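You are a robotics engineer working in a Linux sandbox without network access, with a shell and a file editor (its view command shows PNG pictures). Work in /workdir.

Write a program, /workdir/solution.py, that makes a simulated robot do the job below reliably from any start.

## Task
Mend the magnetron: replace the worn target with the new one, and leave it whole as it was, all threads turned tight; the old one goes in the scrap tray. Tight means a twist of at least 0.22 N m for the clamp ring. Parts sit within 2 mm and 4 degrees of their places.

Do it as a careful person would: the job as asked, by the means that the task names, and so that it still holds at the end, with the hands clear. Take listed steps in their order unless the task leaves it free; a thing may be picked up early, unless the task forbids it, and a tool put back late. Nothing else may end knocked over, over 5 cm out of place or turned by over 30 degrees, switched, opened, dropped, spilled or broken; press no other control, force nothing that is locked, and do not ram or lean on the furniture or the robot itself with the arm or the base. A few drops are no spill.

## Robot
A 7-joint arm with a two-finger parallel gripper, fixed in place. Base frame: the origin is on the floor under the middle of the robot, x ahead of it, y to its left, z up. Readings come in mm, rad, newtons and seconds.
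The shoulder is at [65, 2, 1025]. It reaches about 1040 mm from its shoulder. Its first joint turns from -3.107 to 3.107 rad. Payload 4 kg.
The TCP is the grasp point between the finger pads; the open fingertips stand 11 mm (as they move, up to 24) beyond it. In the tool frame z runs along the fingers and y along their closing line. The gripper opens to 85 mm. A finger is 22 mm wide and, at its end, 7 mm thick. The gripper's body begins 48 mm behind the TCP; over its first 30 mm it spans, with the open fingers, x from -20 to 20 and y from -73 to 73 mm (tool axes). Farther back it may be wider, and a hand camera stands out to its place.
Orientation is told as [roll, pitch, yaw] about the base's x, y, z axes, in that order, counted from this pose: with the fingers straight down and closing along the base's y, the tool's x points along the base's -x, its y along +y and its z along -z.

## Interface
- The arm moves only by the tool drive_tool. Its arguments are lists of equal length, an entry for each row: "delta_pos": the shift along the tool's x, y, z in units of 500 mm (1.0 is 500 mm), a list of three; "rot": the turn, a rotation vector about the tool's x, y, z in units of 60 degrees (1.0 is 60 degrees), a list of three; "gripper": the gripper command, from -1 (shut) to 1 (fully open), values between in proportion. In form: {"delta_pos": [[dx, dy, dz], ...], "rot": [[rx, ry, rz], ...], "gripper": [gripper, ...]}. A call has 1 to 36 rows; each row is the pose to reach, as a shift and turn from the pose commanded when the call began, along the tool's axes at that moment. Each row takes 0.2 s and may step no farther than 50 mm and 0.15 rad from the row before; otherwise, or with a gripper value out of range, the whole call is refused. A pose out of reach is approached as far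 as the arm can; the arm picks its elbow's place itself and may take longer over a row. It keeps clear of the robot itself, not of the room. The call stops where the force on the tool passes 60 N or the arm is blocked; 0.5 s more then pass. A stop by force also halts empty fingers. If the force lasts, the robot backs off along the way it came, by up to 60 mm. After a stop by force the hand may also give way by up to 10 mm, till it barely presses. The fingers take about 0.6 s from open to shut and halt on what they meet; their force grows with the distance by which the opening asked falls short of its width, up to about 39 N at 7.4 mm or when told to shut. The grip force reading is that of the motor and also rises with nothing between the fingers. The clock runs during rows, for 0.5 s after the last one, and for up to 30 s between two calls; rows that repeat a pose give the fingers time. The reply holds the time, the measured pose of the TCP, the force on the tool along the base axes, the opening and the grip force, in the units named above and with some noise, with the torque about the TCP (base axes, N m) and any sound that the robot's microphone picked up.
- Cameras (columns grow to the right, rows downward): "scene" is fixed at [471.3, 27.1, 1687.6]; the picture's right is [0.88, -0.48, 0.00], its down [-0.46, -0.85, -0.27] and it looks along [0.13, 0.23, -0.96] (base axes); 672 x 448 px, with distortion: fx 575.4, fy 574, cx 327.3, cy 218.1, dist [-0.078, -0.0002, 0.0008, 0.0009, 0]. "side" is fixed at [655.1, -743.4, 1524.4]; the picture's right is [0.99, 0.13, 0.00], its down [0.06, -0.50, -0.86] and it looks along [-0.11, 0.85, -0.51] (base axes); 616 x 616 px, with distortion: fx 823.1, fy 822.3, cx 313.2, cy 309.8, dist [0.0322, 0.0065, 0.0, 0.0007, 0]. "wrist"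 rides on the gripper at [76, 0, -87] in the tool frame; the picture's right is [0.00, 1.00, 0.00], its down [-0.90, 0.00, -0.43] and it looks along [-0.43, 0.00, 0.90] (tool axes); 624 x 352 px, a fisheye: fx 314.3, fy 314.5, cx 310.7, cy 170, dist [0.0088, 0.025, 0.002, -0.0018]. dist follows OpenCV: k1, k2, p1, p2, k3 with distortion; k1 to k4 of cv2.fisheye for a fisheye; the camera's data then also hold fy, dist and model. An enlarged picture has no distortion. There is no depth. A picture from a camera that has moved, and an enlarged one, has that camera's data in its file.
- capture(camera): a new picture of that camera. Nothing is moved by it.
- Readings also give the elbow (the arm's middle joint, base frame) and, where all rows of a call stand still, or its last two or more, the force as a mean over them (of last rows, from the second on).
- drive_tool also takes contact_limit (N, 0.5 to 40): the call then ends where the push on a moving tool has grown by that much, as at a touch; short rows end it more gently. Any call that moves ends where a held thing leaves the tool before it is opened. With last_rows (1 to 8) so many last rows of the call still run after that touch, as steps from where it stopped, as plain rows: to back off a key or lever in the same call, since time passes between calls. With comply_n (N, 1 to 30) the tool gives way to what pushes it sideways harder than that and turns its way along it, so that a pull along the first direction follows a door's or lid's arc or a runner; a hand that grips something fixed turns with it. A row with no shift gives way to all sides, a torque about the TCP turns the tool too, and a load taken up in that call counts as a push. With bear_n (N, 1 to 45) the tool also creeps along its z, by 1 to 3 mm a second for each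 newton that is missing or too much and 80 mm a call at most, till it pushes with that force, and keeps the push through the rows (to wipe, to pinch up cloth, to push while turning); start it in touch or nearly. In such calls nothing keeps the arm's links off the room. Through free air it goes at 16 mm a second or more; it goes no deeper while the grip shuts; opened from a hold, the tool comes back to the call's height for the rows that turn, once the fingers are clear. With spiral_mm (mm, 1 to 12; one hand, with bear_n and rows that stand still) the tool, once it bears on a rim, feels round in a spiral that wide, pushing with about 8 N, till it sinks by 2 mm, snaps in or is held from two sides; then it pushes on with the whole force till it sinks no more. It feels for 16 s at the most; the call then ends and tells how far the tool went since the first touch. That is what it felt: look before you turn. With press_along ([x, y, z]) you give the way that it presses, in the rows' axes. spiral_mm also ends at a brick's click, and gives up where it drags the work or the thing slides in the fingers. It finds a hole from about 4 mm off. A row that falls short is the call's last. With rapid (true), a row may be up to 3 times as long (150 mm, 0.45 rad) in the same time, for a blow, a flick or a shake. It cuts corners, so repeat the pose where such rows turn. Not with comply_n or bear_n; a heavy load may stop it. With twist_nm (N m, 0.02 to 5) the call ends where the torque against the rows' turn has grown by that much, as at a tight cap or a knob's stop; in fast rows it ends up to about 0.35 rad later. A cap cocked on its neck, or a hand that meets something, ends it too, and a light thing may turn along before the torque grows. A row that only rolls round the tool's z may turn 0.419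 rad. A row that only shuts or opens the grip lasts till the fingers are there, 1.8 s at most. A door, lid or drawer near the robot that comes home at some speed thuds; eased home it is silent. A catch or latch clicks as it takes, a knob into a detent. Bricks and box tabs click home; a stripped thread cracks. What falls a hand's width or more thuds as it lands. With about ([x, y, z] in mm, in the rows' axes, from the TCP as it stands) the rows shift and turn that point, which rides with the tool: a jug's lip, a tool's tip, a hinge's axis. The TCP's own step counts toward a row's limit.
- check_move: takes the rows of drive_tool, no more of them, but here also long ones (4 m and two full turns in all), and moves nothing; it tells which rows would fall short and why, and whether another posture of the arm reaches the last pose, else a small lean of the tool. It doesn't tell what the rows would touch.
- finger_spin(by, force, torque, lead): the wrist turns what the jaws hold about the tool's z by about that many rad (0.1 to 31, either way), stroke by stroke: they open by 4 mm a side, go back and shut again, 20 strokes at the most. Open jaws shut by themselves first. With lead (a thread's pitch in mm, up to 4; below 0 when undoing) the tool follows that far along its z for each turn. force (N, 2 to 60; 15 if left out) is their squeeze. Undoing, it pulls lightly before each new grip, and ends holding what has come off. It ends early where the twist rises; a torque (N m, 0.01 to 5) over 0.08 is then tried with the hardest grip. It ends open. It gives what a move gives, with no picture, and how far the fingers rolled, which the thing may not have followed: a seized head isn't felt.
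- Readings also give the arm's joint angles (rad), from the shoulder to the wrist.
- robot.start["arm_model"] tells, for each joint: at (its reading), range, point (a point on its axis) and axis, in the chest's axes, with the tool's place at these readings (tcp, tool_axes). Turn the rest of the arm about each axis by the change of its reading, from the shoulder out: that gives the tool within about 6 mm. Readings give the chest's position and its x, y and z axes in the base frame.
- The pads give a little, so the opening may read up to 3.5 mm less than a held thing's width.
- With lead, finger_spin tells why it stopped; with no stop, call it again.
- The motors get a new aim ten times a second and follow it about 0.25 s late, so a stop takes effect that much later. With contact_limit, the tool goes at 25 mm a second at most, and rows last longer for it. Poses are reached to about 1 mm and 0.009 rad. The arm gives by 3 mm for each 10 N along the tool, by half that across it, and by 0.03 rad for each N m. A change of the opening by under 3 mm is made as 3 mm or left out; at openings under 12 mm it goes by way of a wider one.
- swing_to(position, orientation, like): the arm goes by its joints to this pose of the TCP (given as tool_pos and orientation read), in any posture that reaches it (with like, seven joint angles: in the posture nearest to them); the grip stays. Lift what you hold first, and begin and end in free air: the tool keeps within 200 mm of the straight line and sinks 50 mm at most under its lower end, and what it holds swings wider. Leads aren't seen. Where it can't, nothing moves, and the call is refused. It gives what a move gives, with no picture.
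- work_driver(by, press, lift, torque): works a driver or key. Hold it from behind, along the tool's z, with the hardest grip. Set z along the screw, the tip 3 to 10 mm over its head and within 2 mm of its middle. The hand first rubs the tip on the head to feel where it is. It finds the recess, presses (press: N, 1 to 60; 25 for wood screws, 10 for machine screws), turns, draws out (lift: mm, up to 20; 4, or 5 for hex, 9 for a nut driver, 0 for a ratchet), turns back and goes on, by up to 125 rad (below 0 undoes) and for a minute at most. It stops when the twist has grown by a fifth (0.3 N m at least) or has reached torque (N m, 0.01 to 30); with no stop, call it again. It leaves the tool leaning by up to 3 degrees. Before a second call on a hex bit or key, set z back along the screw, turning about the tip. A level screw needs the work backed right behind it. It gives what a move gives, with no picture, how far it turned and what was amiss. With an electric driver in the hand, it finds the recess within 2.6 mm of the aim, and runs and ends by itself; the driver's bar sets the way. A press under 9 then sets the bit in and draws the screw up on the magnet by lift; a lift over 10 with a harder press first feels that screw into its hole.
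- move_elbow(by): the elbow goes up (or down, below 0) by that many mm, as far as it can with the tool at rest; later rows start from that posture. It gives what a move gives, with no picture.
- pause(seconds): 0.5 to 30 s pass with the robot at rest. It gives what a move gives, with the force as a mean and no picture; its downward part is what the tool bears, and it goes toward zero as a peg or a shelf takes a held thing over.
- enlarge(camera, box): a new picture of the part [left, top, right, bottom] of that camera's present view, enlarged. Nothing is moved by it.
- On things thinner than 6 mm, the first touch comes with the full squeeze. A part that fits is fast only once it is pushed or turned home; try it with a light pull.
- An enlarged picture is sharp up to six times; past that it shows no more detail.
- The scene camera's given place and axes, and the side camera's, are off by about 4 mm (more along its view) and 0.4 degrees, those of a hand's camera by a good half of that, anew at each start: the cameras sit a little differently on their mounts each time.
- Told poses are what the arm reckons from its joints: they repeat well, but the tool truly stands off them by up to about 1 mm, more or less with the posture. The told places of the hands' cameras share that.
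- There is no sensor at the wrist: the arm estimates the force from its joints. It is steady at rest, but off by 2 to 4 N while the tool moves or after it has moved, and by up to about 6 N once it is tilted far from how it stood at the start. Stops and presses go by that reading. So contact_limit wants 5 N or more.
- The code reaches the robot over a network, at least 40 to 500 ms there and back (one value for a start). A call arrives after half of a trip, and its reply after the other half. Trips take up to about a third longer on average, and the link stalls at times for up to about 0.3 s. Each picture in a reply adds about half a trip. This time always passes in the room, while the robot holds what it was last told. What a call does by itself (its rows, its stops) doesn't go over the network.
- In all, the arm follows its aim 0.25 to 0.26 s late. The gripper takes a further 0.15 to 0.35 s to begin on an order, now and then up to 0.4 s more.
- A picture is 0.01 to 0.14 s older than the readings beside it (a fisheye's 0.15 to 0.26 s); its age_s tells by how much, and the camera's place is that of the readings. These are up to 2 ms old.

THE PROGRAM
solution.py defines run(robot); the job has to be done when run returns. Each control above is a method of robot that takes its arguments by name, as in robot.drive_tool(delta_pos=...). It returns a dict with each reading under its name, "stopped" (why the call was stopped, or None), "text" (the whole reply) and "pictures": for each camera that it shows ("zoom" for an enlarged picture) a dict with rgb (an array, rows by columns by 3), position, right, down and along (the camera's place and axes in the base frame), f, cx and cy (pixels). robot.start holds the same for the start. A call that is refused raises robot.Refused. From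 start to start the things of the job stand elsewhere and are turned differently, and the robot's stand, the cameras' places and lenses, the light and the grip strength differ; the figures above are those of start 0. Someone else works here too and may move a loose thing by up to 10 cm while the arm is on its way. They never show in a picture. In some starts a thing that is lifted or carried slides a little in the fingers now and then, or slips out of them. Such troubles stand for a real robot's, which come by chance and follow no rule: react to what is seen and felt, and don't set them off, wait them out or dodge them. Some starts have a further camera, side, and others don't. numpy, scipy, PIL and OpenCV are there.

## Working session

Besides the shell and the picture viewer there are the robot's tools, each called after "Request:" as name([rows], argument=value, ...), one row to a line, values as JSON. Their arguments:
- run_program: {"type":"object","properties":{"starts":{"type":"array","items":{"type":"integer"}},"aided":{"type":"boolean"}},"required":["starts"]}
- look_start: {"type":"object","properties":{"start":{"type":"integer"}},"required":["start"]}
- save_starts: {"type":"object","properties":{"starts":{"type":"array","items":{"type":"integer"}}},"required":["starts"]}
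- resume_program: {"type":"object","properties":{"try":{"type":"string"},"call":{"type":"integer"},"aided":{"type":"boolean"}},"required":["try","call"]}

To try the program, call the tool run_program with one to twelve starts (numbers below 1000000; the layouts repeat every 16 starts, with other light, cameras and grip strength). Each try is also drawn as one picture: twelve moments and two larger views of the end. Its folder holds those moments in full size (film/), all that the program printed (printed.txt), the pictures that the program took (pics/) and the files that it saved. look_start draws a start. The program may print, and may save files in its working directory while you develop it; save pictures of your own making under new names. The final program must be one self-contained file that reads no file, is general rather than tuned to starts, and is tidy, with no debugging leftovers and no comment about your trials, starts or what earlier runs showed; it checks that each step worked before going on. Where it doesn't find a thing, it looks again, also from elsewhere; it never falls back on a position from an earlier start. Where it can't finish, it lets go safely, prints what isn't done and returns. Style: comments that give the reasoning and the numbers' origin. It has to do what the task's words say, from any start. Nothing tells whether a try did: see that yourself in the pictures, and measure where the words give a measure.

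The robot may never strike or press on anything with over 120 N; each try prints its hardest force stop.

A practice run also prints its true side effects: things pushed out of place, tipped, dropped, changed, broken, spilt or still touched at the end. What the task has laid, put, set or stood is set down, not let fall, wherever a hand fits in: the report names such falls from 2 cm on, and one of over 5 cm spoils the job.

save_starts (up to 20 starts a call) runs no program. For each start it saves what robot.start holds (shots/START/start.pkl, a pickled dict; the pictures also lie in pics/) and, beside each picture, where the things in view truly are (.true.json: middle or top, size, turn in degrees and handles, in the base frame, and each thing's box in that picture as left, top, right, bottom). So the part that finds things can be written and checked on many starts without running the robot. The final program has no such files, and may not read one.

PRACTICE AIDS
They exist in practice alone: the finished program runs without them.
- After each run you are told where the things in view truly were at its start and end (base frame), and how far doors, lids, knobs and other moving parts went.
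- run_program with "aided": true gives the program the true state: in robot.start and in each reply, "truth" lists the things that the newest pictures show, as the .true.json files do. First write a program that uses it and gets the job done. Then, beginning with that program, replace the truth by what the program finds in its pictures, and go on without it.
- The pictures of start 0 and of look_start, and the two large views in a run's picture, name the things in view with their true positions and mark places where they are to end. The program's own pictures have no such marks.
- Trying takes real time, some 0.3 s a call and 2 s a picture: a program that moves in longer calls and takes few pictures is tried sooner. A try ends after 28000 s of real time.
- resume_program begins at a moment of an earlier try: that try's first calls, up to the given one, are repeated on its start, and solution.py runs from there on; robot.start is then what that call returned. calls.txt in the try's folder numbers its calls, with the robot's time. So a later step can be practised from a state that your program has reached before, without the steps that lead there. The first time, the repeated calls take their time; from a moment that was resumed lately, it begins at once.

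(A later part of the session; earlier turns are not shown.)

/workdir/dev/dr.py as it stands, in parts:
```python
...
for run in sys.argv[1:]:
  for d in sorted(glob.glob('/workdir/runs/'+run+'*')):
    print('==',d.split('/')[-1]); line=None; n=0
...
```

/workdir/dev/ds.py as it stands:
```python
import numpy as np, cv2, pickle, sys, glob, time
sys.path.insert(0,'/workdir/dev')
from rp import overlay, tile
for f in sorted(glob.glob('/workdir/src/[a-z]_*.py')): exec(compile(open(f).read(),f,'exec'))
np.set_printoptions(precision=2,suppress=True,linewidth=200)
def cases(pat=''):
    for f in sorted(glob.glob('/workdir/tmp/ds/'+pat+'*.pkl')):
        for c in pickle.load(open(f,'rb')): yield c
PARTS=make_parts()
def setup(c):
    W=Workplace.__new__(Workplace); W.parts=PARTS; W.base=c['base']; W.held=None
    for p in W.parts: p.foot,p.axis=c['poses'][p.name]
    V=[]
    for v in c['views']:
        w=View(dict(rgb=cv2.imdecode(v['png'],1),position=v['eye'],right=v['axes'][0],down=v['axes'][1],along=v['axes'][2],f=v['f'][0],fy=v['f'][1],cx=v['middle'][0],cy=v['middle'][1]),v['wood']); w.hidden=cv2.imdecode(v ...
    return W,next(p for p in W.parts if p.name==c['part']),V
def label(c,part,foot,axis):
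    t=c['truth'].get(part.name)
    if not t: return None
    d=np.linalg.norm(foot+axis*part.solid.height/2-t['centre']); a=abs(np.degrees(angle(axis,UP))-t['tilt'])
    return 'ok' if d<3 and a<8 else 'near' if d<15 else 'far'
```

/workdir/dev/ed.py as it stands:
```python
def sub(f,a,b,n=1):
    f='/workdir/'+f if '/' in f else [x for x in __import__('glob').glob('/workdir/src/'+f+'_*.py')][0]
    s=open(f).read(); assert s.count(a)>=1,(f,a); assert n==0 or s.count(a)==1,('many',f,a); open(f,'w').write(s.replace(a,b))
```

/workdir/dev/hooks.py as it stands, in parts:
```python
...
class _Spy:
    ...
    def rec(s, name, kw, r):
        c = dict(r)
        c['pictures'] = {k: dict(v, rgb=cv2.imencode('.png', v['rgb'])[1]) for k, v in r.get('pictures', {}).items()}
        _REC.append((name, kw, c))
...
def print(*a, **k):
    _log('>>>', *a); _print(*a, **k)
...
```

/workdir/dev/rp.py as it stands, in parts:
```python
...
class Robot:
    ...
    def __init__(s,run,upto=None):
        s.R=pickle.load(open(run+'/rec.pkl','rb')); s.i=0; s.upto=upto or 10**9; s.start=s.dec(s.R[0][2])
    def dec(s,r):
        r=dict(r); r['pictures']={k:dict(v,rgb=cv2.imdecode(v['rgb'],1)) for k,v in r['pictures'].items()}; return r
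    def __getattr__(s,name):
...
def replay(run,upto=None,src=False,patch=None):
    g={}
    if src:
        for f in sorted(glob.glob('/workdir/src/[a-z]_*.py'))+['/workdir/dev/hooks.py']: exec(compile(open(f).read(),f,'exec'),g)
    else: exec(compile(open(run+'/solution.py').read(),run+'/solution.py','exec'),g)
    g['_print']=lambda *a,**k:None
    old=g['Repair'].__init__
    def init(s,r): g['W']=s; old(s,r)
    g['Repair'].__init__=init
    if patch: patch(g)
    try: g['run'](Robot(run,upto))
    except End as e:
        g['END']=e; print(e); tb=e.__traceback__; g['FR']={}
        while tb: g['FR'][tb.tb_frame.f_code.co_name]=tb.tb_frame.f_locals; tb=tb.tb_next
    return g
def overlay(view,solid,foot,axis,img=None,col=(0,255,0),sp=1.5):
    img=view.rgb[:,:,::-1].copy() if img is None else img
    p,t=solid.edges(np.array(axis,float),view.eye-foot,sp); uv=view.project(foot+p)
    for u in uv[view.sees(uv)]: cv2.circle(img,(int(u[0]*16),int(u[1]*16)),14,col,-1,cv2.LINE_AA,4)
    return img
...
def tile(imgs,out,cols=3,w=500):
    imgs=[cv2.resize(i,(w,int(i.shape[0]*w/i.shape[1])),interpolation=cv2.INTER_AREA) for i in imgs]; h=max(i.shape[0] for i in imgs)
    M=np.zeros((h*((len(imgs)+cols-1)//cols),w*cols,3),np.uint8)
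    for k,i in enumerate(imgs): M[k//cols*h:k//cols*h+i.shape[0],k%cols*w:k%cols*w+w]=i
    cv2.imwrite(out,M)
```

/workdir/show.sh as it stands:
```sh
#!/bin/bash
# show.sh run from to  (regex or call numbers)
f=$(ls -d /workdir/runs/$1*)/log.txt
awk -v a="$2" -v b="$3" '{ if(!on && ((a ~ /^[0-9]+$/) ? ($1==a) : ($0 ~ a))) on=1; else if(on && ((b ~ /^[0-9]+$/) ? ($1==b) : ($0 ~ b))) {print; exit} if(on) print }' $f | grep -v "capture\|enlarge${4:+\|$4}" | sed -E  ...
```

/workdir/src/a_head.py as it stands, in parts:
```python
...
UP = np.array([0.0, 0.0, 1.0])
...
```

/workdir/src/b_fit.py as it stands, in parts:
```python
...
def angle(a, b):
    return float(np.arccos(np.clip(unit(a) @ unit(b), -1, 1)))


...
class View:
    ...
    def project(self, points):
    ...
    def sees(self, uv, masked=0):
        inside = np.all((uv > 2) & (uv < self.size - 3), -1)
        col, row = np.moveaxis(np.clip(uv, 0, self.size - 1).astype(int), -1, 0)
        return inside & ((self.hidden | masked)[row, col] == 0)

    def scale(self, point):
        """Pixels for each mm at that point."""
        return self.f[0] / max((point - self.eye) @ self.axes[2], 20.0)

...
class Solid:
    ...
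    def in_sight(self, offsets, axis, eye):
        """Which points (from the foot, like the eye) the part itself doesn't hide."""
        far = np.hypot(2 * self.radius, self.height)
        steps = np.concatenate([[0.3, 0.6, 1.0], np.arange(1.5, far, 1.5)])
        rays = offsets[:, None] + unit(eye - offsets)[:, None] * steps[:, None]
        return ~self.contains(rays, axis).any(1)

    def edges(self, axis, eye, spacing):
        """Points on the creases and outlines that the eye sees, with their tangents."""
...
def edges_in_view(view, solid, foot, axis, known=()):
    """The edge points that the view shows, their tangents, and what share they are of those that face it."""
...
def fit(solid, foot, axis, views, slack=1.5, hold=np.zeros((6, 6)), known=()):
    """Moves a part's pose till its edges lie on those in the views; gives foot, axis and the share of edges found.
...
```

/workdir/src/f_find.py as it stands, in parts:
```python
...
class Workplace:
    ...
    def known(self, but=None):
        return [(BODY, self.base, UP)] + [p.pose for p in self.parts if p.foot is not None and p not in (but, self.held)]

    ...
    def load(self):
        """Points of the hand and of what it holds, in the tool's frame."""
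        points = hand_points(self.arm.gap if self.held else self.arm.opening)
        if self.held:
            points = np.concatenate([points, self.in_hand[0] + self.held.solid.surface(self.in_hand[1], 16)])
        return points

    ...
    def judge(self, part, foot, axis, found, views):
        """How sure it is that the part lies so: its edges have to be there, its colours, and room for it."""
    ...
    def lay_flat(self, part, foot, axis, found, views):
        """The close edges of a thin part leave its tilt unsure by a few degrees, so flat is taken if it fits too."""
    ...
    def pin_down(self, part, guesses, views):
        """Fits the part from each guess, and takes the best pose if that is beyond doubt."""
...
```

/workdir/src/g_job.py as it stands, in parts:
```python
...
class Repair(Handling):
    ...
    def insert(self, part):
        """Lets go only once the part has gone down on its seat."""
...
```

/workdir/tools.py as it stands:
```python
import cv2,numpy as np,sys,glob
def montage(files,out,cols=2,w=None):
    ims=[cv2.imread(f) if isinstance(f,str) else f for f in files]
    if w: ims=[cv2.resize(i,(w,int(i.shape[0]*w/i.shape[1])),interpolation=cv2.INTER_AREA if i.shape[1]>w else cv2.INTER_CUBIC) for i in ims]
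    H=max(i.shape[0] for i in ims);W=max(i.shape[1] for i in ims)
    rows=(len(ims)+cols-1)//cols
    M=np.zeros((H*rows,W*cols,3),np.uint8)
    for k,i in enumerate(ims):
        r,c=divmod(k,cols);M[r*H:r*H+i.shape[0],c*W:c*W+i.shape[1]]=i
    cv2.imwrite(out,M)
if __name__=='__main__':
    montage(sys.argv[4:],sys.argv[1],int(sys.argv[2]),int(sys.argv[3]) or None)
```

```bash
cd /workdir && W=160 ./show.sh 023_start8 262 290 "hover" | head -50; grep -E "^[0-9]+ enlarge" runs/023_start8/log.txt | awk '$1>270 && $1<300' | cut -c1-60
```

```text
262 reach_round>lower>feel 1 10 [647.7, 348.5, 783.9] [-0.93] F [0.4, -0.5, -1.2] Tz -0.13 g 50.8 j1.6 e1191
263 reach_round>settle>line 2 [647.7, 348.6, 784.0] [-0.93] F [0.4, -0.4, -1.2] Tz -0.13 g 50.8 j1.6 e1191
264 reach_round>settle>line 2 [647.8, 349.4, 785.2] [-0.93] F [0.4, -0.8, -1.4] Tz -0.11 g 50.8 j1.6 e1191
266 reach_round>lower>feel 5 10 [647.8, 349.1, 763.5] [-0.93] F [0.2, -0.2, 0.5] Tz 0.22 g 50.8 j1.6 e1182
267 reach_round>settle>line 2 [647.9, 349.2, 763.3] [-0.93] F [0.0, -0.2, 0.5] Tz 0.27 g 50.8 j1.6 e1181
  ## GRIP worn target (np.float64(38.0), 3.141592653589793) lean 0
268 take_hold>grip>fingers 1 [647.9, 349.2, 763.4] [-0.93] F [-0.3, -0.6, 0.4] Tz 0.26 g 38.1 j1.6 e1182
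269 pick>pull_out>strain 5 [648.3, 349.2, 777.4] [-0.93] F [0.7, -0.2, -1.7] Tz 0.0 g 38.1 j1.6 e1188
  ## HAND worn target 0.1s [-8.22 -0.17 11.12] [-0.01  0.    1.  ] err [-0.91  0.5  -1.73] tilt 179.7 true 180
271 set_down>carry>travel 5 [647.9, 349.9, 802.2] [-0.93] F [0.4, -0.5, -3.4] Tz 0.08 g 38.1 j1.6 e1198
272 set_down>carry>travel 10 [729.2, 310.2, 801.6] [0.0, 0.18, -2.09] F [-2.1, 0.3, -1.5] Tz 0.13 g 38.1 j0.7 e1185
  ## HAND worn target 0.1s [-8.85 -0.59 11.24] [-0.01 -0.01  1.  ] err [-1.11  0.65 -1.92] tilt 170.5 true 170
275 scrap>set_down>feel 12 7 [729.9, 310.0, 771.6] [0.0, 0.18, -2.09] F [0.7, -0.8, 1.5] Tz 0.17 g 38.1 j0.7 e1171 stopped in row 10: TOUCH
276 scrap>set_down>feel 8 7 [729.8, 310.6, 768.8] [0.0, 0.17, -2.09] F [-0.1, -0.1, 0.9] Tz 0.1 g 38.1 j0.7 e1169 stopped in row 6: TOUCH
277 scrap>set_down>feel 6 7 [729.6, 309.9, 768.7] [0.0, 0.17, -2.09] F [0.4, -0.3, 0.6] Tz 0.08 g 38.1 j0.7 e1170 stopped in row 5: TOUCH
278 set_down>let_go>fingers 1 [729.7, 309.9, 768.6] [0.0, 0.17, -2.09] F [0.9, -0.2, 0.2] Tz 0.09 g 50.8 j0.7 e1170
279 set_down>let_go>line 5 [729.5, 309.8, 797.5] [0.0, 0.17, -2.09] F [0.3, 0.2, -1.3] Tz 0.02 g 50.8 j0.7 e1183
     fit worn target found 0.58 sure 0.00 [726.57 305.28 756.77] [-0.  0. -1.]
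  ## PIN worn target False 0.1s truth [728.0, 304.0, 751.0] 180
     fit worn target found 0.44 sure 0.00 [728.41 306.73 737.58] [-0.18 -0.09  0.98]
     fit worn target found 0.43 sure 0.00 [728.21 306.84 737.53] [-0.16 -0.1   0.98]
     fit worn target found 0.44 sure 0.00 [728.07 306.14 737.83] [-0.15 -0.05  0.99]
     fit worn target found 0.41 sure 0.00 [726.58 305.63 737.34] [0. 0. 1.]
     fit worn target found 0.39 sure 0.00 [728.22 305.49 738.72] [-0.14  0.05  0.99]
  ## PIN worn target False 0.6s truth [728.0, 304.0, 751.0] 180
     fit worn target found 0.64 sure 0.00 [726.52 305.74 758.02] [-0. -0. -1.]
     fit worn target found 0.44 sure 0.00 [728.23 306.18 737.83] [-0.17 -0.05  0.98]
     fit worn target found 0.43 sure 0.00 [728.08 306.6  737.58] [-0.15 -0.08  0.99]
     fit worn target found 0.19 sure 0.19 [736.26 335.41 753.8 ] [0.65 0.69 0.32]
     fit worn target found 0.20 sure 0.20 [765.41 306.64 753.39] [0.65 0.69 0.32]
  ## PIN worn target False 0.5s truth [728.0, 304.0, 751.0] 180
273 enlarge wrist look_in_hand>look_in_hand>close
283 enlarge wrist locate>examine>close
287 enlarge wrist locate>examine>close
```

```bash
cd /workdir && cat > dev/pp.py <<'EOF'
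"""pp.py run:call,call ... -> tmp/o.png"""
import sys; sys.path.insert(0,'/workdir/dev')
from rp import *
ims=[]
for a in sys.argv[1:]:
    run,calls=a.split(':'); R=pickle.load(open(glob.glob('/workdir/runs/'+run+'*')[0]+'/rec.pkl','rb'))
    for i in calls.split(','):
        ims.append(cv2.imdecode(list(R[int(i)][2]['pictures'].values())[0]['rgb'],1)[:,:,::-1].copy())
        cv2.putText(ims[-1],i,(5,40),0,1.3,(0,255,255),2)
n=len(ims); c=n if n<=4 else (n+1)//2
tile(ims,'/workdir/tmp/o.png',c,min(1500//c,500))
EOF
grep -E "^[0-9]+ enlarge" runs/023_start11/log.txt | awk '$1>668 && $1<712' | cut -c1-60;  python3 dev/pp.py 023_start9:181,195 023_start11:703,707,829 023_start8:283,287,273
```

```text
673 enlarge wrist locate>examine>close
677 enlarge wrist locate>examine>close
680 enlarge wrist examine>examine>close
684 enlarge wrist examine>examine>close
687 enlarge wrist examine>examine>close
691 enlarge wrist examine>examine>close
703 enlarge wrist locate>examine>close
707 enlarge wrist locate>examine>close
```

View /workdir/tmp/o.png

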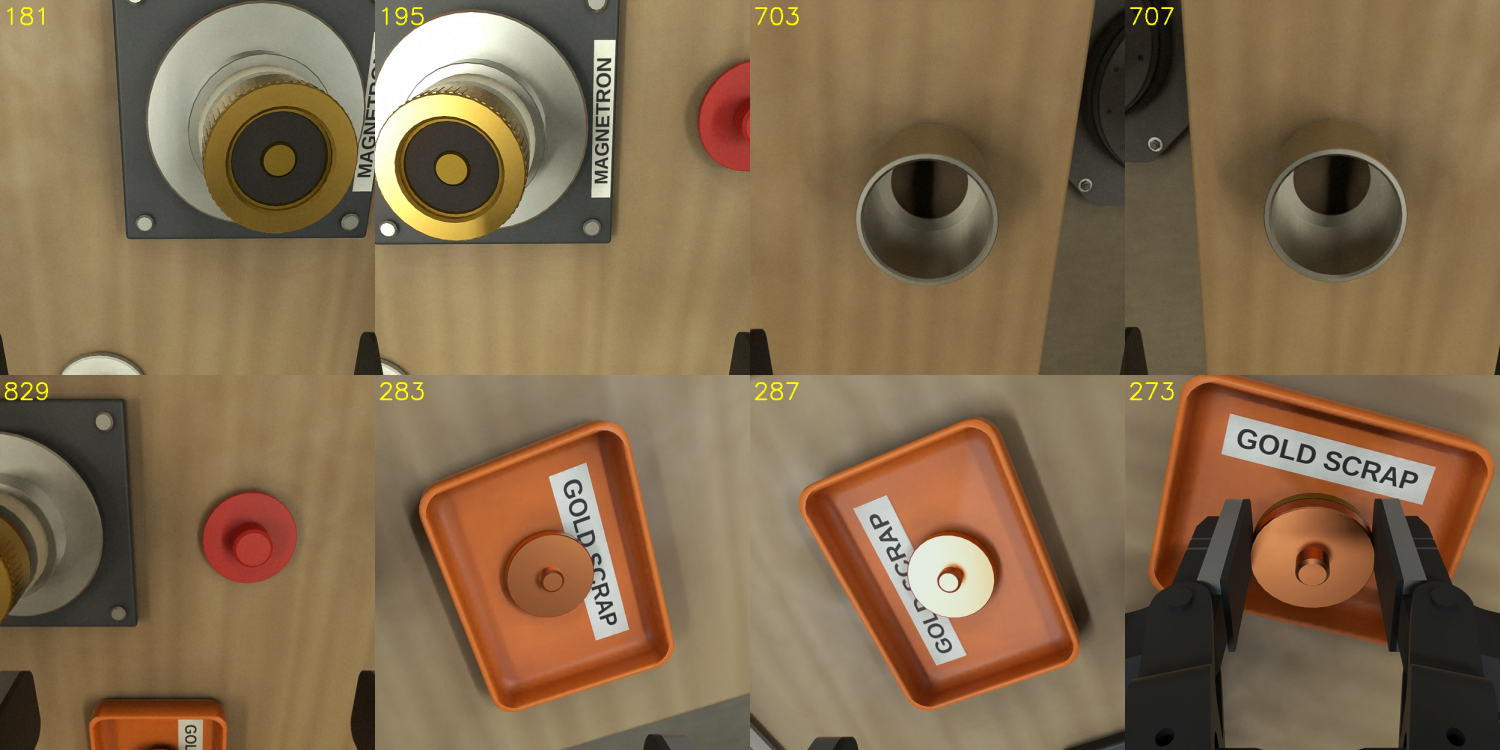

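```bash
cd /workdir && for f in runs/01[6-9]*/log.txt runs/02*/log.txt; do grep -B7 -A1 "slipped out" $f | grep -v "capture\|enlarge\|fit \|HAND\|GRIP" | tail -6 | sed -E 's/ F \[.* g / g /; s/j3.* e[0-9]+//; s/; the comm.*//' | cut -c1-140 | sed "s|^|$(echo $f | cut -d/ -f2 | cut -c1-3,10-) |"; done; for d in runs/012* runs/013*; do echo $d; grep -n -i -B2 "left the tool\|slip" $d/printed.txt | cut -c1-170 | head -6; done
```

```text
0180 262 t380 take_hold>grip>fingers 1 [576.0, 330.2, 771.3] [-0.02, 0.04, -2.26] g 38.0 
0180 263 t382 pick>pull_out>line 6 [575.8, 330.5, 784.9] [-0.02, 0.04, -2.26] g 38.0 
0180 264 t385 insert>carry>travel 12 [576.0, 331.2, 855.8] [-0.02, 0.04, -2.26] g 38.0 
0180 265 t386 insert>carry>travel 6 [544.0, 292.7, 855.7] [-0.02, 0.02, -2.31] g 22.0  stopped in row 4: the held thing left the tool
0180 >>> new target: it slipped out of the fingers
0180 266 t387 recover>fingers 1 [544.2, 292.4, 855.9] [-0.02, 0.01, -2.31] g 51.5 
0205 207 t311 reach_round>settle>line 2 [523.7, 481.3, 840.4] [0.0, 0.01, -0.78] g 51.1 
0205 208 t313 take_hold>grip>fingers 1 [523.6, 481.3, 840.4] [0.0, 0.01, -0.78] g 37.9 
0205 209 t314 pick>pull_out>strain 5 [523.5, 481.3, 853.9] [0.0, 0.01, -0.78] g 37.9 
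0205 210 t316 set_down>carry>travel 11 [620.3, 438.5, 854.7] [0.04, 0.1, -1.39] g 7.9  stopped in row 6: the held thing left the tool
0205 >>> worn target: it slipped out of the fingers
0205 211 t318 recover>fingers 1 [620.3, 438.2, 854.8] [0.04, 0.1, -1.39] g 51.6 
0214 197 t310 park>unscrew>roll 8 [488.3, 303.4, 830.5] [0.0, 0.0, 3.06] g 47.9 
0214 198 t313 park>unscrew>roll 8 [488.3, 304.4, 834.9] [0.0, -0.0, -1.82] g 47.9 
0214 199 t314 unscrew>pull_out>strain 5 [489.3, 302.3, 848.2] [0.0, -0.01, -1.82] g 47.9 
0214 200 t316 set_down>carry>travel 3 [488.9, 302.5, 859.4] [0.0, -0.01, -1.82] g 37.4  stopped in row 3: the held thing left the tool
0214 >>> unscrew the clamp ring: it slipped out of the fingers
0214 201 t317 recover>fingers 1 [488.9, 302.5, 859.3] [0.0, -0.01, -1.82] g 61.2 
0238 981 t1934 reach_round>settle>line 2 [407.5, 444.7, 765.1] [0.0, -0.52, -0.92] g 60.8 
0238 982 t1936 take_hold>grip>fingers 1 [407.5, 445.0, 765.1] [0.0, -0.52, -0.92] g 48.3 
0238 983 t1937 pick>pull_out>strain 5 [407.4, 444.7, 779.4] [0.0, -0.52, -0.92] g 48.3 
0238 985 t1940 set_down>carry>travel 10 [407.1, 445.1, 833.4] [0.0, -0.52, -0.92] g 16.5  stopped in row 9: the held thing left the tool
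0238 >>> screw the clamp ring tight: it slipped out of the fingers
0238 986 t1942 recover>fingers 1 [407.1, 444.8, 833.5] [0.0, -0.52, -0.92] g 61.3 
runs/012_start1
runs/012_start10
116-103 fine t 188.5 [579.4, -107.7, 798.7] [-0.002, 0.002, 1.185] F [-0.5, 0.4, -1.6] T [-0.02, -0.08, -0.04] g 51.8 0.0  
117-104 go t 189.8 [579.7, -107.3, 773.5] [-0.002, 0.002, 1.185] F [-0.1, 1.4, 0.8] T [-0.1, 0.08, 0.06] g 51.8 0.0  
118:105 grip t 191.5 [579.7, -107.7, 773.8] [-0.002, 0.002, 1.185] F [-0.3, 0.5, -0.2] T [-0.02, 0.01, -0.06] g 0.0 19.6 stopped in row 1: the held thing left the tool; t
runs/012_start14
107-97 go t 212.7 [451.5, 340.1, 870.4] [0.0, 0.002, -0.856] F [1.3, 0.4, -2.9] T [-0.2, 0.26, -0.09] g 38.1 33.7  
108-## HAND worn target lifted [-1.2 -0.3 24.4] 0 38.1
109:98 go t 216.2 [499.5, 477.4, 869.9] [-0.004, 0.0, -0.752] F [0.7, -0.7, 0.2] T [0.07, 0.1, -0.01] g 0.0 25.2 stopped in row 4: the held thing left the tool; the comma
runs/012_start2
runs/012_start3
31-28 grip t 48.4 [417.0, 445.7, 835.0] [-0.002, 0.0, -0.672] F [0.0, 0.8, -0.3] T [-0.23, -0.02, 0.05] g 57.0 38.4  
32-29 go t 49.2 [417.3, 445.6, 842.4] [-0.002, 0.0, -0.672] F [-0.2, -0.8, -2.9] T [0.05, -0.03, -0.08] g 57.0 38.7  ['heard: pop']
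33:30 go t 50.4 [416.7, 446.1, 894.9] [0.0, 0.002, -0.672] F [-0.4, -1.0, -0.9] T [0.04, -0.18, 0.06] g 46.2 0.0 stopped in row 2: the held thing left the tool; the comma
runs/012_start5
runs/013_start0
73-73 grip t 114.1 [523.2, 268.5, 835.2] [0.003, -0.002, -1.042] F [0.8, 0.8, 0.9] T [0.03, -0.08, 0.09] g 56.8 38.9  
74-74 go t 114.9 [522.6, 268.5, 842.1] [0.002, 0.0, -1.042] F [1.7, -1.2, -1.6] T [0.25, 0.14, -0.12] g 56.8 39.0  ['heard: pop']
75:75 go t 116.2 [523.2, 268.5, 895.7] [-0.002, 0.002, -1.042] F [1.3, -1.2, 0.1] T [0.25, 0.29, -0.01] g 2.8 0.1 stopped in row 2: the held thing left the tool; the comm
--
201-201 go t 343.2 [523.8, 268.7, 900.0] [-0.005, 0.004, -1.044] F [1.8, -1.0, -1.3] T [0.2, 0.32, 0.19] g 54.8 0.0  
202-202 go t 344.2 [523.3, 268.2, 852.7] [-0.012, 0.0, -1.044] F [-3.6, -5.1, 25.0] T [-0.16, 0.8, 0.08] g 57.5 8.3  ['heard: snap']
```

```bash
cd /workdir && W=190 ./show.sh 023_start8 1012 1025 "fit " | cut -c1-150; echo; W=190 ./show.sh 023_start11 392 408 "fit " | cut -c1-150; python3 - <<'EOF'
import pickle,numpy as np,cv2
for run,i in (('023_start8',1022),('023_start11',404)):
    R=pickle.load(open(f'/workdir/runs/{run}/rec.pkl','rb')); print(R[i][2]['joint angles'],R[i][2]['elbow'])
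print(R[0][2]['arm_model']['range'])
R=pickle.load(open(f'/workdir/runs/023_start8/rec.pkl','rb'))
im=cv2.imdecode(list(R[287][2]['pictures'].values())[0]['rgb'],1); k=im.shape[1]/375
for x,y in ((180,205),(200,185),(220,205),(200,230),(170,220)): print(im[int(y*k),int(x*k)])
EOF
```

```text
1012 set_down>carry>travel 10 [411.3, 440.8, 838.6] [0.0, -0.52, 3.02] F [-0.2, -0.6, -3.1] Tz -0.04 g 46.7 j-0.7 e1228
1013 set_down>carry>travel 12 [470.2, 463.8, 838.8] [-0.0, 0.9, -2.88] F [-1.4, -2.2, 1.8] Tz 0.51 g 46.7 j-1.0 e1239
  ## HAND clamp ring 0.1s [-0.66 -0.3   3.7 ] [ 0.49 -0.    0.87] err [-0.59  0.67 -0.79] tilt 99.0 true 98
1016 pick>set_down>line 5 [470.5, 462.7, 794.0] [-0.0, 0.9, -2.88] F [-0.4, -0.7, 2.2] Tz 0.42 g 46.7 j-1.1 e1201
1018 pick>set_down>feel 11 7 [470.6, 463.6, 768.8] [-0.0, 0.9, -2.88] F [-0.7, -1.7, 2.9] Tz 0.53 g 46.7 j-1.1 e1177 stopped in row 10: TOUCH
1019 pick>set_down>feel 8 7 [470.2, 463.5, 768.7] [-0.0, 0.91, -2.88] F [-0.6, -1.4, 3.4] Tz 0.49 g 46.7 j-1.1 e1175 stopped in row 4: TOUCH
1020 set_down>let_go>fingers 1 [470.2, 463.5, 768.7] [-0.0, 0.91, -2.88] F [-0.1, -1.4, 2.8] Tz 0.49 g 59.9 j-1.1 e1175
1021 set_down>let_go>line 6 [470.4, 463.6, 806.5] [-0.0, 0.91, -2.89] F [-0.8, -0.3, -0.2] Tz 0.13 g 59.9 j-1.0 e1210
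1022 hover>rise>line 2 [470.1, 463.5, 810.3] [-0.0, 0.91, -2.89] F [-0.6, -1.1, -0.3] Tz 0.22 g 59.9 j-1.0 e1213
1023 examine>hover>fingers 1 [470.1, 463.5, 810.3] [-0.0, 0.91, -2.88] F [-0.4, -1.9, 0.6] Tz 0.36 g 85.3 j-1.0 e1214
>>> screw the clamp ring tight: the arm finds no way there
1024 recover>line 7 [470.5, 463.4, 850.4] [-0.0, 0.91, -2.88] F [-1.0, -0.4, 0.7] Tz 0.25 g 85.3 j-1.0 e1249
>>> screw the clamp ring tight: the arm finds no way there
1025 recover>line 7 [470.1, 463.5, 890.6] [-0.0, 0.91, -2.88] F [-1.1, -1.1, -0.1] Tz 0.35 g 85.3 j-1.0 e1279

392 reach_round>settle>line 2 [475.7, 298.8, 830.5] [-0.3, -0.5, 1.78] F [2.8, -1.3, -1.4] Tz 0.0 g 61.1 j-0.5 e1369
393 reach_round>settle>line 2 [475.5, 299.5, 831.9] [-0.3, -0.5, 1.78] F [2.3, -1.3, -2.2] Tz 0.09 g 61.1 j-0.5 e1370
394 reach_round>settle>line 2 [475.5, 299.8, 830.6] [-0.3, -0.5, 1.78] F [2.4, -0.3, -2.1] Tz 0.22 g 61.1 j-0.5 e1369
395 reach_round>settle>line 2 [475.0, 298.5, 830.9] [-0.3, -0.51, 1.79] F [2.3, -1.7, -0.3] Tz 0.02 g 61.1 j-0.5 e1369
397 reach_round>lower>feel 12 10 [489.9, 299.3, 778.1] [-0.3, -0.51, 1.79] F [2.6, 0.7, -1.8] Tz 0.06 g 61.1 j-0.1 e1329
398 reach_round>settle>line 2 [489.7, 299.4, 776.6] [-0.3, -0.51, 1.79] F [3.1, 0.3, -1.4] Tz 0.02 g 61.1 j-0.1 e1329
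399 reach_round>settle>line 2 [490.2, 299.1, 777.2] [-0.3, -0.5, 1.78] F [1.4, 0.7, -1.9] Tz -0.16 g 61.1 j-0.2 e1330
400 reach_round>settle>line 2 [490.2, 298.8, 776.3] [-0.3, -0.5, 1.78] F [1.3, 0.6, -1.2] Tz -0.15 g 61.1 j-0.2 e1329
401 reach_round>settle>line 2 [490.4, 299.1, 776.5] [-0.31, -0.5, 1.79] F [1.0, -1.2, -1.0] Tz 0.01 g 61.1 j-0.1 e1329
  ## GRIP clamp ring (np.float64(48.0), np.float64(-0.08726646259971647)) lean 33
402 take_hold>grip>fingers 1 [490.4, 299.2, 776.5] [-0.31, -0.5, 1.79] F [0.7, -1.4, -1.0] Tz -0.03 g 48.5 j-0.1 e1329
403 pick>pull_out>strain 5 [490.1, 299.4, 790.4] [-0.31, -0.5, 1.79] F [2.1, 0.6, -2.8] Tz 0.06 g 48.5 j-0.2 e1339
  ## HAND clamp ring 0.1s [-12.    -0.71  22.54] [ 0.87  0.   -0.5 ] err [ 0.72 -0.14  0.46] tilt 90.0 true 90
>>> screw the clamp ring tight: the arm finds no way there
405 set_down>carry>travel 14 [489.9, 299.8, 881.2] [-0.31, -0.5, 1.79] F [2.1, 0.5, -2.7] Tz 0.12 g 48.5 j-0.8 e1392
406 set_down>carry>travel 13 [320.9, 468.0, 881.2] [-0.01, 0.79, 2.35] F [-1.6, -2.1, -4.4] Tz 0.36 g 48.5 j-1.9 e1197
  ## HAND clamp ring 0.1s [-11.12  -0.87  22.64] [ 0.86  0.   -0.51] err [ 0.34 -0.18  1.44] tilt 14.0 true 15
[1.74, 1.094, 0.923, 1.918, -0.098, -0.127, -1.045] [3.8, 371.9, 1213.0]Traceback (most recent call last):
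  File "<stdin>", line 3, in <module>
KeyError: 'joint angles'
```

```bash
cd /workdir && python3 - <<'EOF'
import re,glob
for d in sorted(glob.glob('runs/02[23]*')):
    fits=[];n=0
    for l in open(d+'/log.txt'):
        m=re.match(r'(\d+) ',l)
        if m: n=m[1]
        m=re.match(r'\s+fit (.*) found ([\d.]+) sure ([\d.]+)',l)
        if m: fits.append(float(m[3]))
        m=re.match(r'\s+## PIN (.*?) True.*?s (\[.*?\]) err \[(.*?)\] tilt ([\d.]+) true (\d+)',l)
        if m and float(m[4])>30: print(d[5:],n,m[1],max(fits),m[2],m[4],m[5],'ERR' if max(abs(float(x)) for x in m[3].split())>3 else '')
        if '## PIN' in l: fits=[]
EOF
python3 - <<'EOF'
import pickle,numpy as np,cv2
R=pickle.load(open(f'/workdir/runs/023_start8/rec.pkl','rb'))
print(R[0][2]['arm_model']['range'])
im=cv2.imdecode(list(R[287][2]['pictures'].values())[0]['rgb'],1); k=im.shape[1]/375
for x,y in ((180,205),(200,185),(220,205),(200,230),(170,220)): print(im[int(y*k),int(x*k)],end='')
EOF
cat dev/mkds.py
```

```text
022_start12 587 dust cover 0.71 [379.44 275.7  764.74] 180.0 180 
022_start12 604 dust cover 0.71 [379.59 275.8  765.18] 180.0 180 
022_start12 619 dust cover 0.7 [379.55 275.62 765.25] 180.0 180 
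022_start12 634 dust cover 0.67 [379.14 275.62 765.5 ] 180.0 180 
022_start12 652 dust cover 0.71 [379.52 275.7  764.3 ] 180.0 180 
022_start12 658 dust cover 0.78 [379.7  276.65 764.31] 180.0 180 
023_start11 386 clamp ring 0.69 [491.74 321.42 764.24] 89.8 90 
023_start11 575 shield 0.52 [302.93 260.15 794.57] 180.0 0 ERR
023_start11 611 shield 0.56 [301.88 463.44 768.85] 90.0 90 
023_start11 678 shield 0.53 [380.87 335.58 780.61] 81.9 152 ERR
023_start11 685 shield 0.58 [372.74 330.23 794.05] 85.5 152 ERR
023_start11 708 shield 0.55 [302.72 262.33 794.37] 180.0 152 ERR
023_start11 738 shield 0.59 [302.36 463.71 768.38] 90.0 90 
023_start11 816 shield 0.5 [483.19 388.8  780.07] 83.6 89 ERR
023_start11 823 shield 0.55 [469.24 413.94 793.31] 96.5 89 ERR
023_start11 830 shield 0.47 [469.49 415.3  792.19] 97.7 89 ERR
023_start11 845 shield 0.46 [469.63 415.61 791.84] 97.9 89 ERR
023_start11 861 shield 0.5 [467.35 418.5  793.88] 98.7 89 ERR
023_start11 878 shield 0.53 [466.07 420.24 796.17] 98.9 89 ERR
023_start11 894 shield 0.52 [465.38 421.   795.4 ] 98.9 89 ERR
023_start8 258 worn target 0.62 [652.99 343.07 752.49] 180.0 180 
023_start8 849 worn target 0.66 [726.48 305.89 757.96] 180.0 180 
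023_start8 969 clamp ring 0.73 [410.06 441.4  762.63] 180.0 180 
023_start8 996 clamp ring 0.73 [408.43 441.68 762.09] 180.0 180 
023_start9 182 shield 0.52 [486.26 371.34 816.49] 82.8 90 ERR
023_start9 196 shield 0.6 [441.7  343.78 783.61] 84.8 90 ERR
023_start9 265 shield 0.67 [518.56 422.72 784.14] 83.9 90 ERR
023_start9 272 shield 0.55 [489.27 386.19 788.86] 94.6 90 ERR
023_start9 335 shield 0.66 [518.45 423.54 779.79] 83.8 90 ERR
023_start9 380 shield 0.49 [531.13 423.09 791.89] 85.0 90 ERR
023_start9 411 shield 0.51 [485.65 372.2  815.22] 82.5 90 ERR
023_start9 432 shield 0.6 [403.96 304.88 795.88] 95.2 90 ERR
023_start9 446 shield 0.47 [453.46 344.13 817.94] 91.7 90 ERR
023_start9 492 shield 0.65 [519.51 422.05 779.69] 83.7 90 ERR
023_start9 535 shield 0.56 [489.5  385.85 789.6 ] 94.6 90 ERR
023_start9 566 shield 0.58 [555.5  463.4  786.91] 96.0 90 ERR
023_start9 573 shield 0.6 [531.07 422.9  792.76] 85.1 90 ERR
023_start9 641 shield 0.62 [518.63 424.01 774.37] 83.9 90 ERR
023_start9 709 shield 0.61 [517.02 423.24 787.84] 83.5 90 ERR
023_start9 778 shield 0.66 [517.83 425.04 774.67] 83.7 90 ERR
023_start9 785 shield 0.56 [492.26 384.53 795.92] 95.1 90 ERR
023_start9 853 shield 0.63 [517.93 424.26 776.54] 83.8 90 ERR
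023_start9 860 shield 0.58 [492.41 384.43 795.49] 94.9 90 ERR
023_start9 927 shield 0.65 [518.27 424.14 775.85] 83.8 90 ERR
023_start9 955 shield 0.49 [438.82 345.99 774.31] 85.3 90 ERR
[[-3.05433, 3.05433], [-2.19911, 2.19911], [-3.05433, 3.05433], [0.03491, 2.53073], [-3.05433, 3.05433], [-2.04204, 2.04204], [-3.05433, 3.05433]]
[228 237 222][227 235 212][228 229 200][228 236 213][229 237 223]"""mkds.py run... : dumps every pin_down (views, candidates, truth) to tmp/ds"""
import sys,os; sys.path.insert(0,'/workdir/dev')
from rp import *
for pat in sys.argv[1:]:
  for run in sorted(glob.glob('/workdir/runs/'+pat+'*')):
    out='/workdir/tmp/ds/'+os.path.basename(run)+'.pkl'
    if os.path.exists(out) or not os.path.exists(run+'/rec.pkl'): continue
    D={}
    def patch(g):
        old=g['Workplace'].judge
        def judge(s,part,foot,axis,*a):
            views=a[-1]; key=s.arm.robot.n
            if key not in D:
                D[key]=dict(n=key,run=run,part=part.name,base=s.base.copy(),truth=dict(g['_TRUTH']),cands=[],poses={p.name:(p.foot,p.axis) for p in s.parts},
                  views=[dict(png=cv2.imencode('.png',v.rgb)[1],hid=cv2.imencode('.png',v.hidden)[1],eye=v.eye,axes=v.axes,f=v.f,middle=v.middle,wood=v.wood) for v in views])
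            D[key]['cands'].append((foot,axis))
            return old(s,part,foot,axis,*a)
        g['Workplace'].judge=judge
    replay(run,patch=patch); pickle.dump(list(D.values()),open(out,'wb')); print(run,len(D))
```

```bash
cd /workdir && (timeout 560 python3 dev/mkds.py 023_start9 022_start13 > tmp/mk1.txt 2>&1 &) ; timeout 570 python3 dev/mkds.py 023_start11 022_start12 2>&1 | tail -3; cat tmp/mk1.txt; ls -la tmp/ds
```

```text
/workdir/runs/023_start11 43
/workdir/runs/022_start12 50
total 191276
drwxr-xr-x 2 agent agent     4096 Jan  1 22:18 .
drwxr-xr-x 6 agent agent     4096 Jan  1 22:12 ..
-rw-r--r-- 1 agent agent 21707024 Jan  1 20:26 018_start0.pkl
-rw-r--r-- 1 agent agent 18355468 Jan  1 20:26 019_start1.pkl
-rw-r--r-- 1 agent agent 19429047 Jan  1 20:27 020_start10.pkl
-rw-r--r-- 1 agent agent 22259581 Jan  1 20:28 020_start2.pkl
-rw-r--r-- 1 agent agent 28273834 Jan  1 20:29 020_start5.pkl
-rw-r--r-- 1 agent agent 41108224 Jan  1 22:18 022_start12.pkl
-rw-r--r-- 1 agent agent 44710980 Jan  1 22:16 023_start11.pkl
```

```bash
cd /workdir && cat > tmp/d9.py <<'EOF'
import sys; sys.path.insert(0,'dev')
from ds import *
ims=[]
for c in cases('023_start11'):
    if c['n'] not in (611,738,678,685,816,823,575): continue
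    W,part,V=setup(c)
    ok=W.pin_down(part,c['cands'],V)
    if ok and c['n'] in (611,738,678,823):
        ims+=[overlay(v,*part.pose,sp=3) for v in V]
tile(ims,'tmp/o.png',4,400)
EOF
python3 tmp/d9.py; cat tmp/mk1.txt
```

```text
(no output)
```

View /workdir/tmp/o.png

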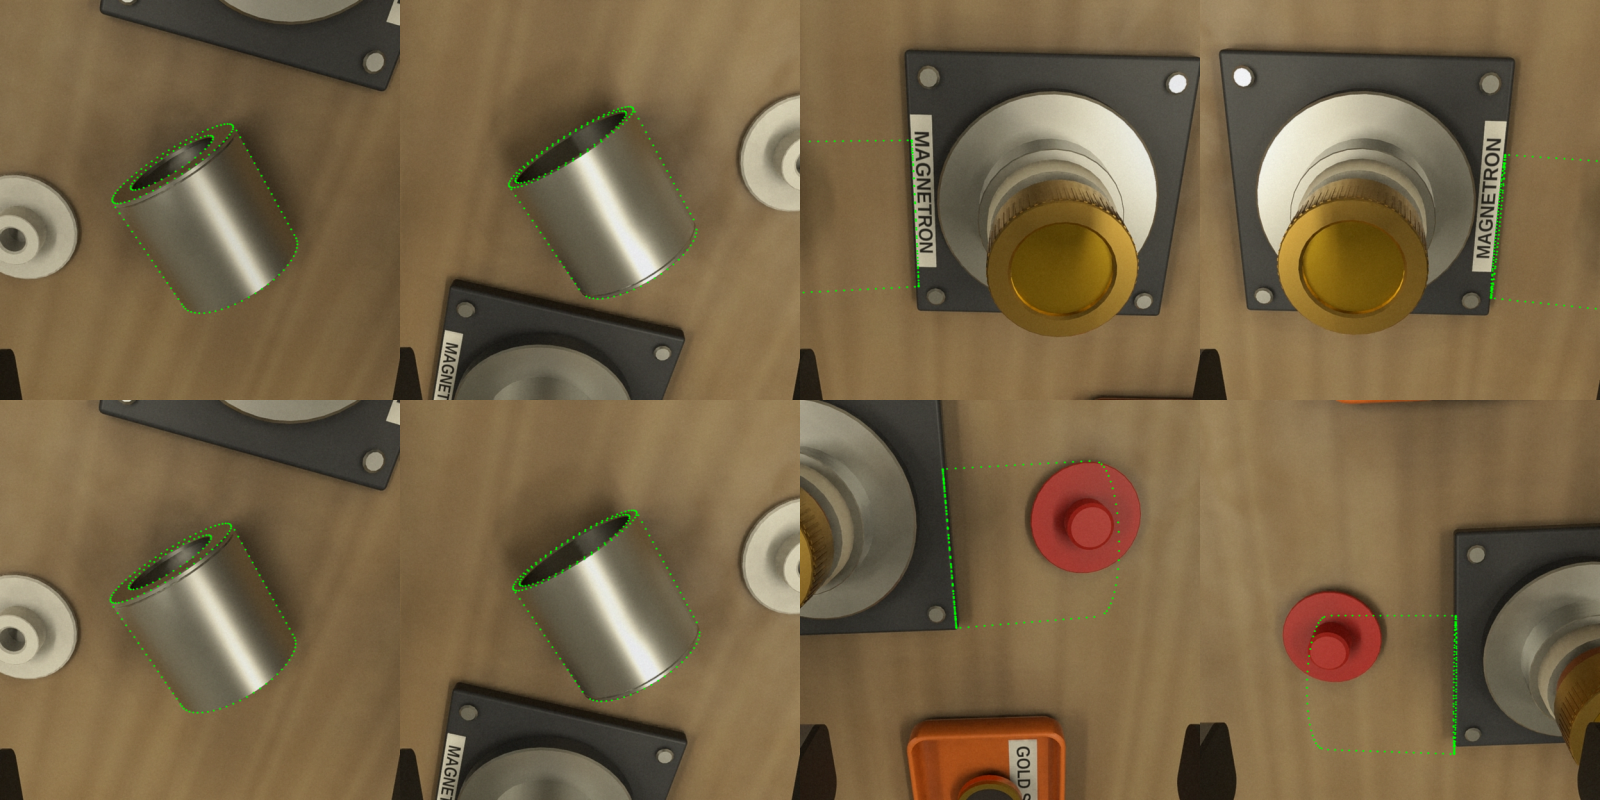

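```bash
cd /workdir && cat > tmp/ed4.py <<'EOF'
import sys; sys.path.insert(0,'dev')
from ed import sub
sub('b','''def edges_in_view(view, solid, foot, axis, known=()):
    """The edge points that the view shows, their tangents, and what share they are of those that face it."""
    points, tangents = solid.edges(axis, view.eye - foot, 1.5)
    points = foot + points
    keep = view.sees(view.project(points))
    for other, its_foot, its_axis in known:
        keep &= other.in_sight(points - its_foot, its_axis, view.eye - its_foot)
    return points[keep], tangents[keep], keep.mean()
''','''def edges_in_view(view, solid, foot, axis, known=()):
    """The edge points that the view shows, their tangents, and what each is worth as proof of the part."""
    points, tangents = solid.edges(axis, view.eye - foot, 1.5)
    points = foot + points
    uv = view.project(points)
    keep = view.sees(uv)
    for other, its_foot, its_axis in known:
        keep &= other.in_sight(points - its_foot, its_axis, view.eye - its_foot)
    # Seen edge on, all circles of a face fall on one line, which must count only once.
    worth = 1 / np.exp(-0.5 * (cdist(uv, uv) / view.scale(foot)) ** 2).sum(1)
    # What is hidden is left out of the count, but a few edges prove little.
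    return points[keep], tangents[keep], worth[keep] / max(worth[keep].sum(), 0.6 * worth.sum())
''')
sub('b','for view, (points, tangents, shown), own in','for view, (points, tangents, worth), own in')
sub('b','shares.append(weight.mean() * min(shown / 0.6, 1))      # a few edges prove little','shares.append(weight @ worth)')
sub('b','''tangents @ rot.T, shown)
                    for points, tangents, shown in seen]''','''tangents @ rot.T, worth)
                    for points, tangents, worth in seen]''')
sub('a','from scipy.spatial.transform','from scipy.spatial.distance import cdist\nfrom scipy.spatial.transform')
sub('b','rgb[..., :2].min(-1) > 238','rgb[..., :2].min(-1) > 215')
EOF
python3 tmp/ed4.py; cat > tmp/d10.py <<'EOF'
import sys; sys.path.insert(0,'dev')
from ds import *
import collections
T=collections.defaultdict(list); t0=time.time()
for c in cases(sys.argv[1]):
    W,part,V=setup(c)
    if len(V)<2: continue
    if c['run'].endswith('023_start11') and c['n'] in (575,708): c['truth']['shield']=dict(centre=[303,261,767.5],tilt=180)
    best={}
    for x in c['cands'][:12]:
        r=W.lay_flat(part,*fit(part.solid,*x,V,0.9,known=W.known(part)),V); s=W.judge(part,*r,V); L=label(c,part,*r[:2])
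        if s>best.get(L,(0,))[0]: best[L]=(round(s,2),c['n'],round(np.degrees(angle(r[1],UP))))
    for L,b in best.items(): T[part.name,L].append(b)
for k in sorted(T,key=str): print(k,len(T[k]),sorted(T[k],reverse=k[1]!='ok')[:6])
print(time.time()-t0)
EOF
(python3 tmp/d10.py '02[23]' > tmp/a.txt &); python3 tmp/d10.py '0[12][089]'; sleep 20; cat tmp/a.txt
```

```text
('clamp ring', 'near') 3 [(np.float64(0.37), 417, 10), (np.float64(0.25), 195, 0), (np.float64(0.2), 294, 26)]
('clamp ring', 'ok') 25 [(np.float64(0.57), 395, 0), (np.float64(0.64), 129, 0), (np.float64(0.67), 342, 0), (np.float64(0.67), 386, 0), (np.float64(0.68), 377, 0), (np.float64(0.69), 141, 0)]
('dust cover', 'near') 1 [(np.float64(0.31), 535, 6)]
('dust cover', 'ok') 19 [(np.float64(0.65), 503, 0), (np.float64(0.67), 534, 0), (np.float64(0.7), 60, 0), (np.float64(0.71), 63, 0), (np.float64(0.71), 481, 0), (np.float64(0.73), 510, 0)]
('new target', 'far') 3 [(np.float64(0.35), 52, 90), (np.float64(0.23), 296, 85), (np.float64(0.21), 51, 109)]
('new target', 'near') 1 [(np.float64(0.59), 53, 14)]
('new target', 'ok') 21 [(np.float64(0.64), 321, 180), (np.float64(0.64), 329, 180), (np.float64(0.65), 345, 180), (np.float64(0.66), 337, 180), (np.float64(0.68), 361, 180), (np.float64(0.7), 313, 180)]
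('shield', 'ok') 21 [(np.float64(0.66), 100, 0), (np.float64(0.67), 393, 0), (np.float64(0.67), 442, 0), (np.float64(0.68), 122, 0), (np.float64(0.68), 132, 0), (np.float64(0.69), 94, 0)]
('worn target', 'far') 1 [(np.float64(0.2), 221, 7)]
('worn target', 'ok') 11 [(np.float64(0.85), 243, 0), (np.float64(0.85), 243, 0), (np.float64(0.89), 194, 0), (np.float64(0.9), 237, 0), (np.float64(0.91), 205, 0), (np.float64(0.91), 235, 0)]
34.61541724205017
```

```bash
cd /workdir && sleep 15; sed 's/np.float64//g' tmp/a.txt; python3 - <<'EOF'
import sys; sys.path.insert(0,'dev')
from ds import *
for c in cases('020_start5'):
    if c['n']==53:
        W,part,V=setup(c); print(W.pin_down(part,c['cands'],V),part.foot,part.axis,c['truth'].get(part.name))
for c in cases('0[12]*'):
    if c['n']==53 and c['part']=='new target':
        W,part,V=setup(c); print(c['run'],W.pin_down(part,c['cands'],V),part.foot,part.axis,c['truth'].get(part.name))
EOF
```

```text
('clamp ring', 'near') 5 [((0.35), 377, 180), ((0.35), 200, 180), ((0.34), 424, 180), ((0.33), 282, 180), ((0.25), 251, 180)]
('clamp ring', 'ok') 12 [((0.66), 454, 0), ((0.69), 186, 0), ((0.69), 409, 0), ((0.7), 137, 0), ((0.7), 477, 0), ((0.73), 386, 90)]
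('dust cover', 'far') 1 [((0.24), 587, 23)]
('dust cover', 'near') 7 [((0.61), 619, 0), ((0.61), 604, 0), ((0.6), 634, 0), ((0.59), 652, 0), ((0.59), 587, 0), ((0.38), 729, 180)]
('dust cover', 'ok') 13 [((0.68), 60, 0), ((0.69), 58, 0), ((0.69), 634, 180), ((0.69), 729, 0), ((0.69), 749, 0), ((0.71), 619, 180)]
('new target', 'near') 1 [((0.54), 336, 165)]
('new target', 'ok') 8 [((0.74), 244, 0), ((0.75), 51, 0), ((0.77), 275, 0), ((0.79), 53, 21), ((0.79), 370, 0), ((0.8), 309, 21)]
('shield', 'far') 9 [((0.45), 685, 90), ((0.3), 894, 99), ((0.29), 878, 99), ((0.29), 845, 98), ((0.29), 830, 98), ((0.28), 861, 99)]
('shield', 'near') 14 [((0.48), 150, 180), ((0.47), 536, 180), ((0.46), 94, 180), ((0.45), 516, 180), ((0.44), 125, 180), ((0.43), 97, 180)]
('shield', 'ok') 16 [((0.59), 611, 90), ((0.6), 575, 180), ((0.61), 708, 180), ((0.62), 738, 90), ((0.65), 129, 0), ((0.67), 647, 0)]
('worn target', 'ok') 5 [((0.9), 237, 0), ((0.91), 756, 0), ((0.92), 258, 0), ((0.92), 287, 0), ((0.94), 208, 0)]
60.77660632133484
/workdir/runs/020_start10 True [ 578.86 -105.55  741.72] [ 0.06 -0.4   0.92] {'name': 'new target', 'centre': [579.0, -108.0, 748.0], 'size': [38.0, 38.0, 14.0], 'yaw': 65.0, 'tilt': 23, 'foot_top_z': [731.0, 765.0]}
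/workdir/runs/022_start12 True [468.05 420.02 742.28] [0.25 0.26 0.93] {'name': 'new target', 'centre': [469.0, 422.0, 748.0], 'size': [38.0, 38.0, 14.0], 'yaw': 106.0, 'tilt': 23, 'foot_top_z': [731.0, 765.0]}
```

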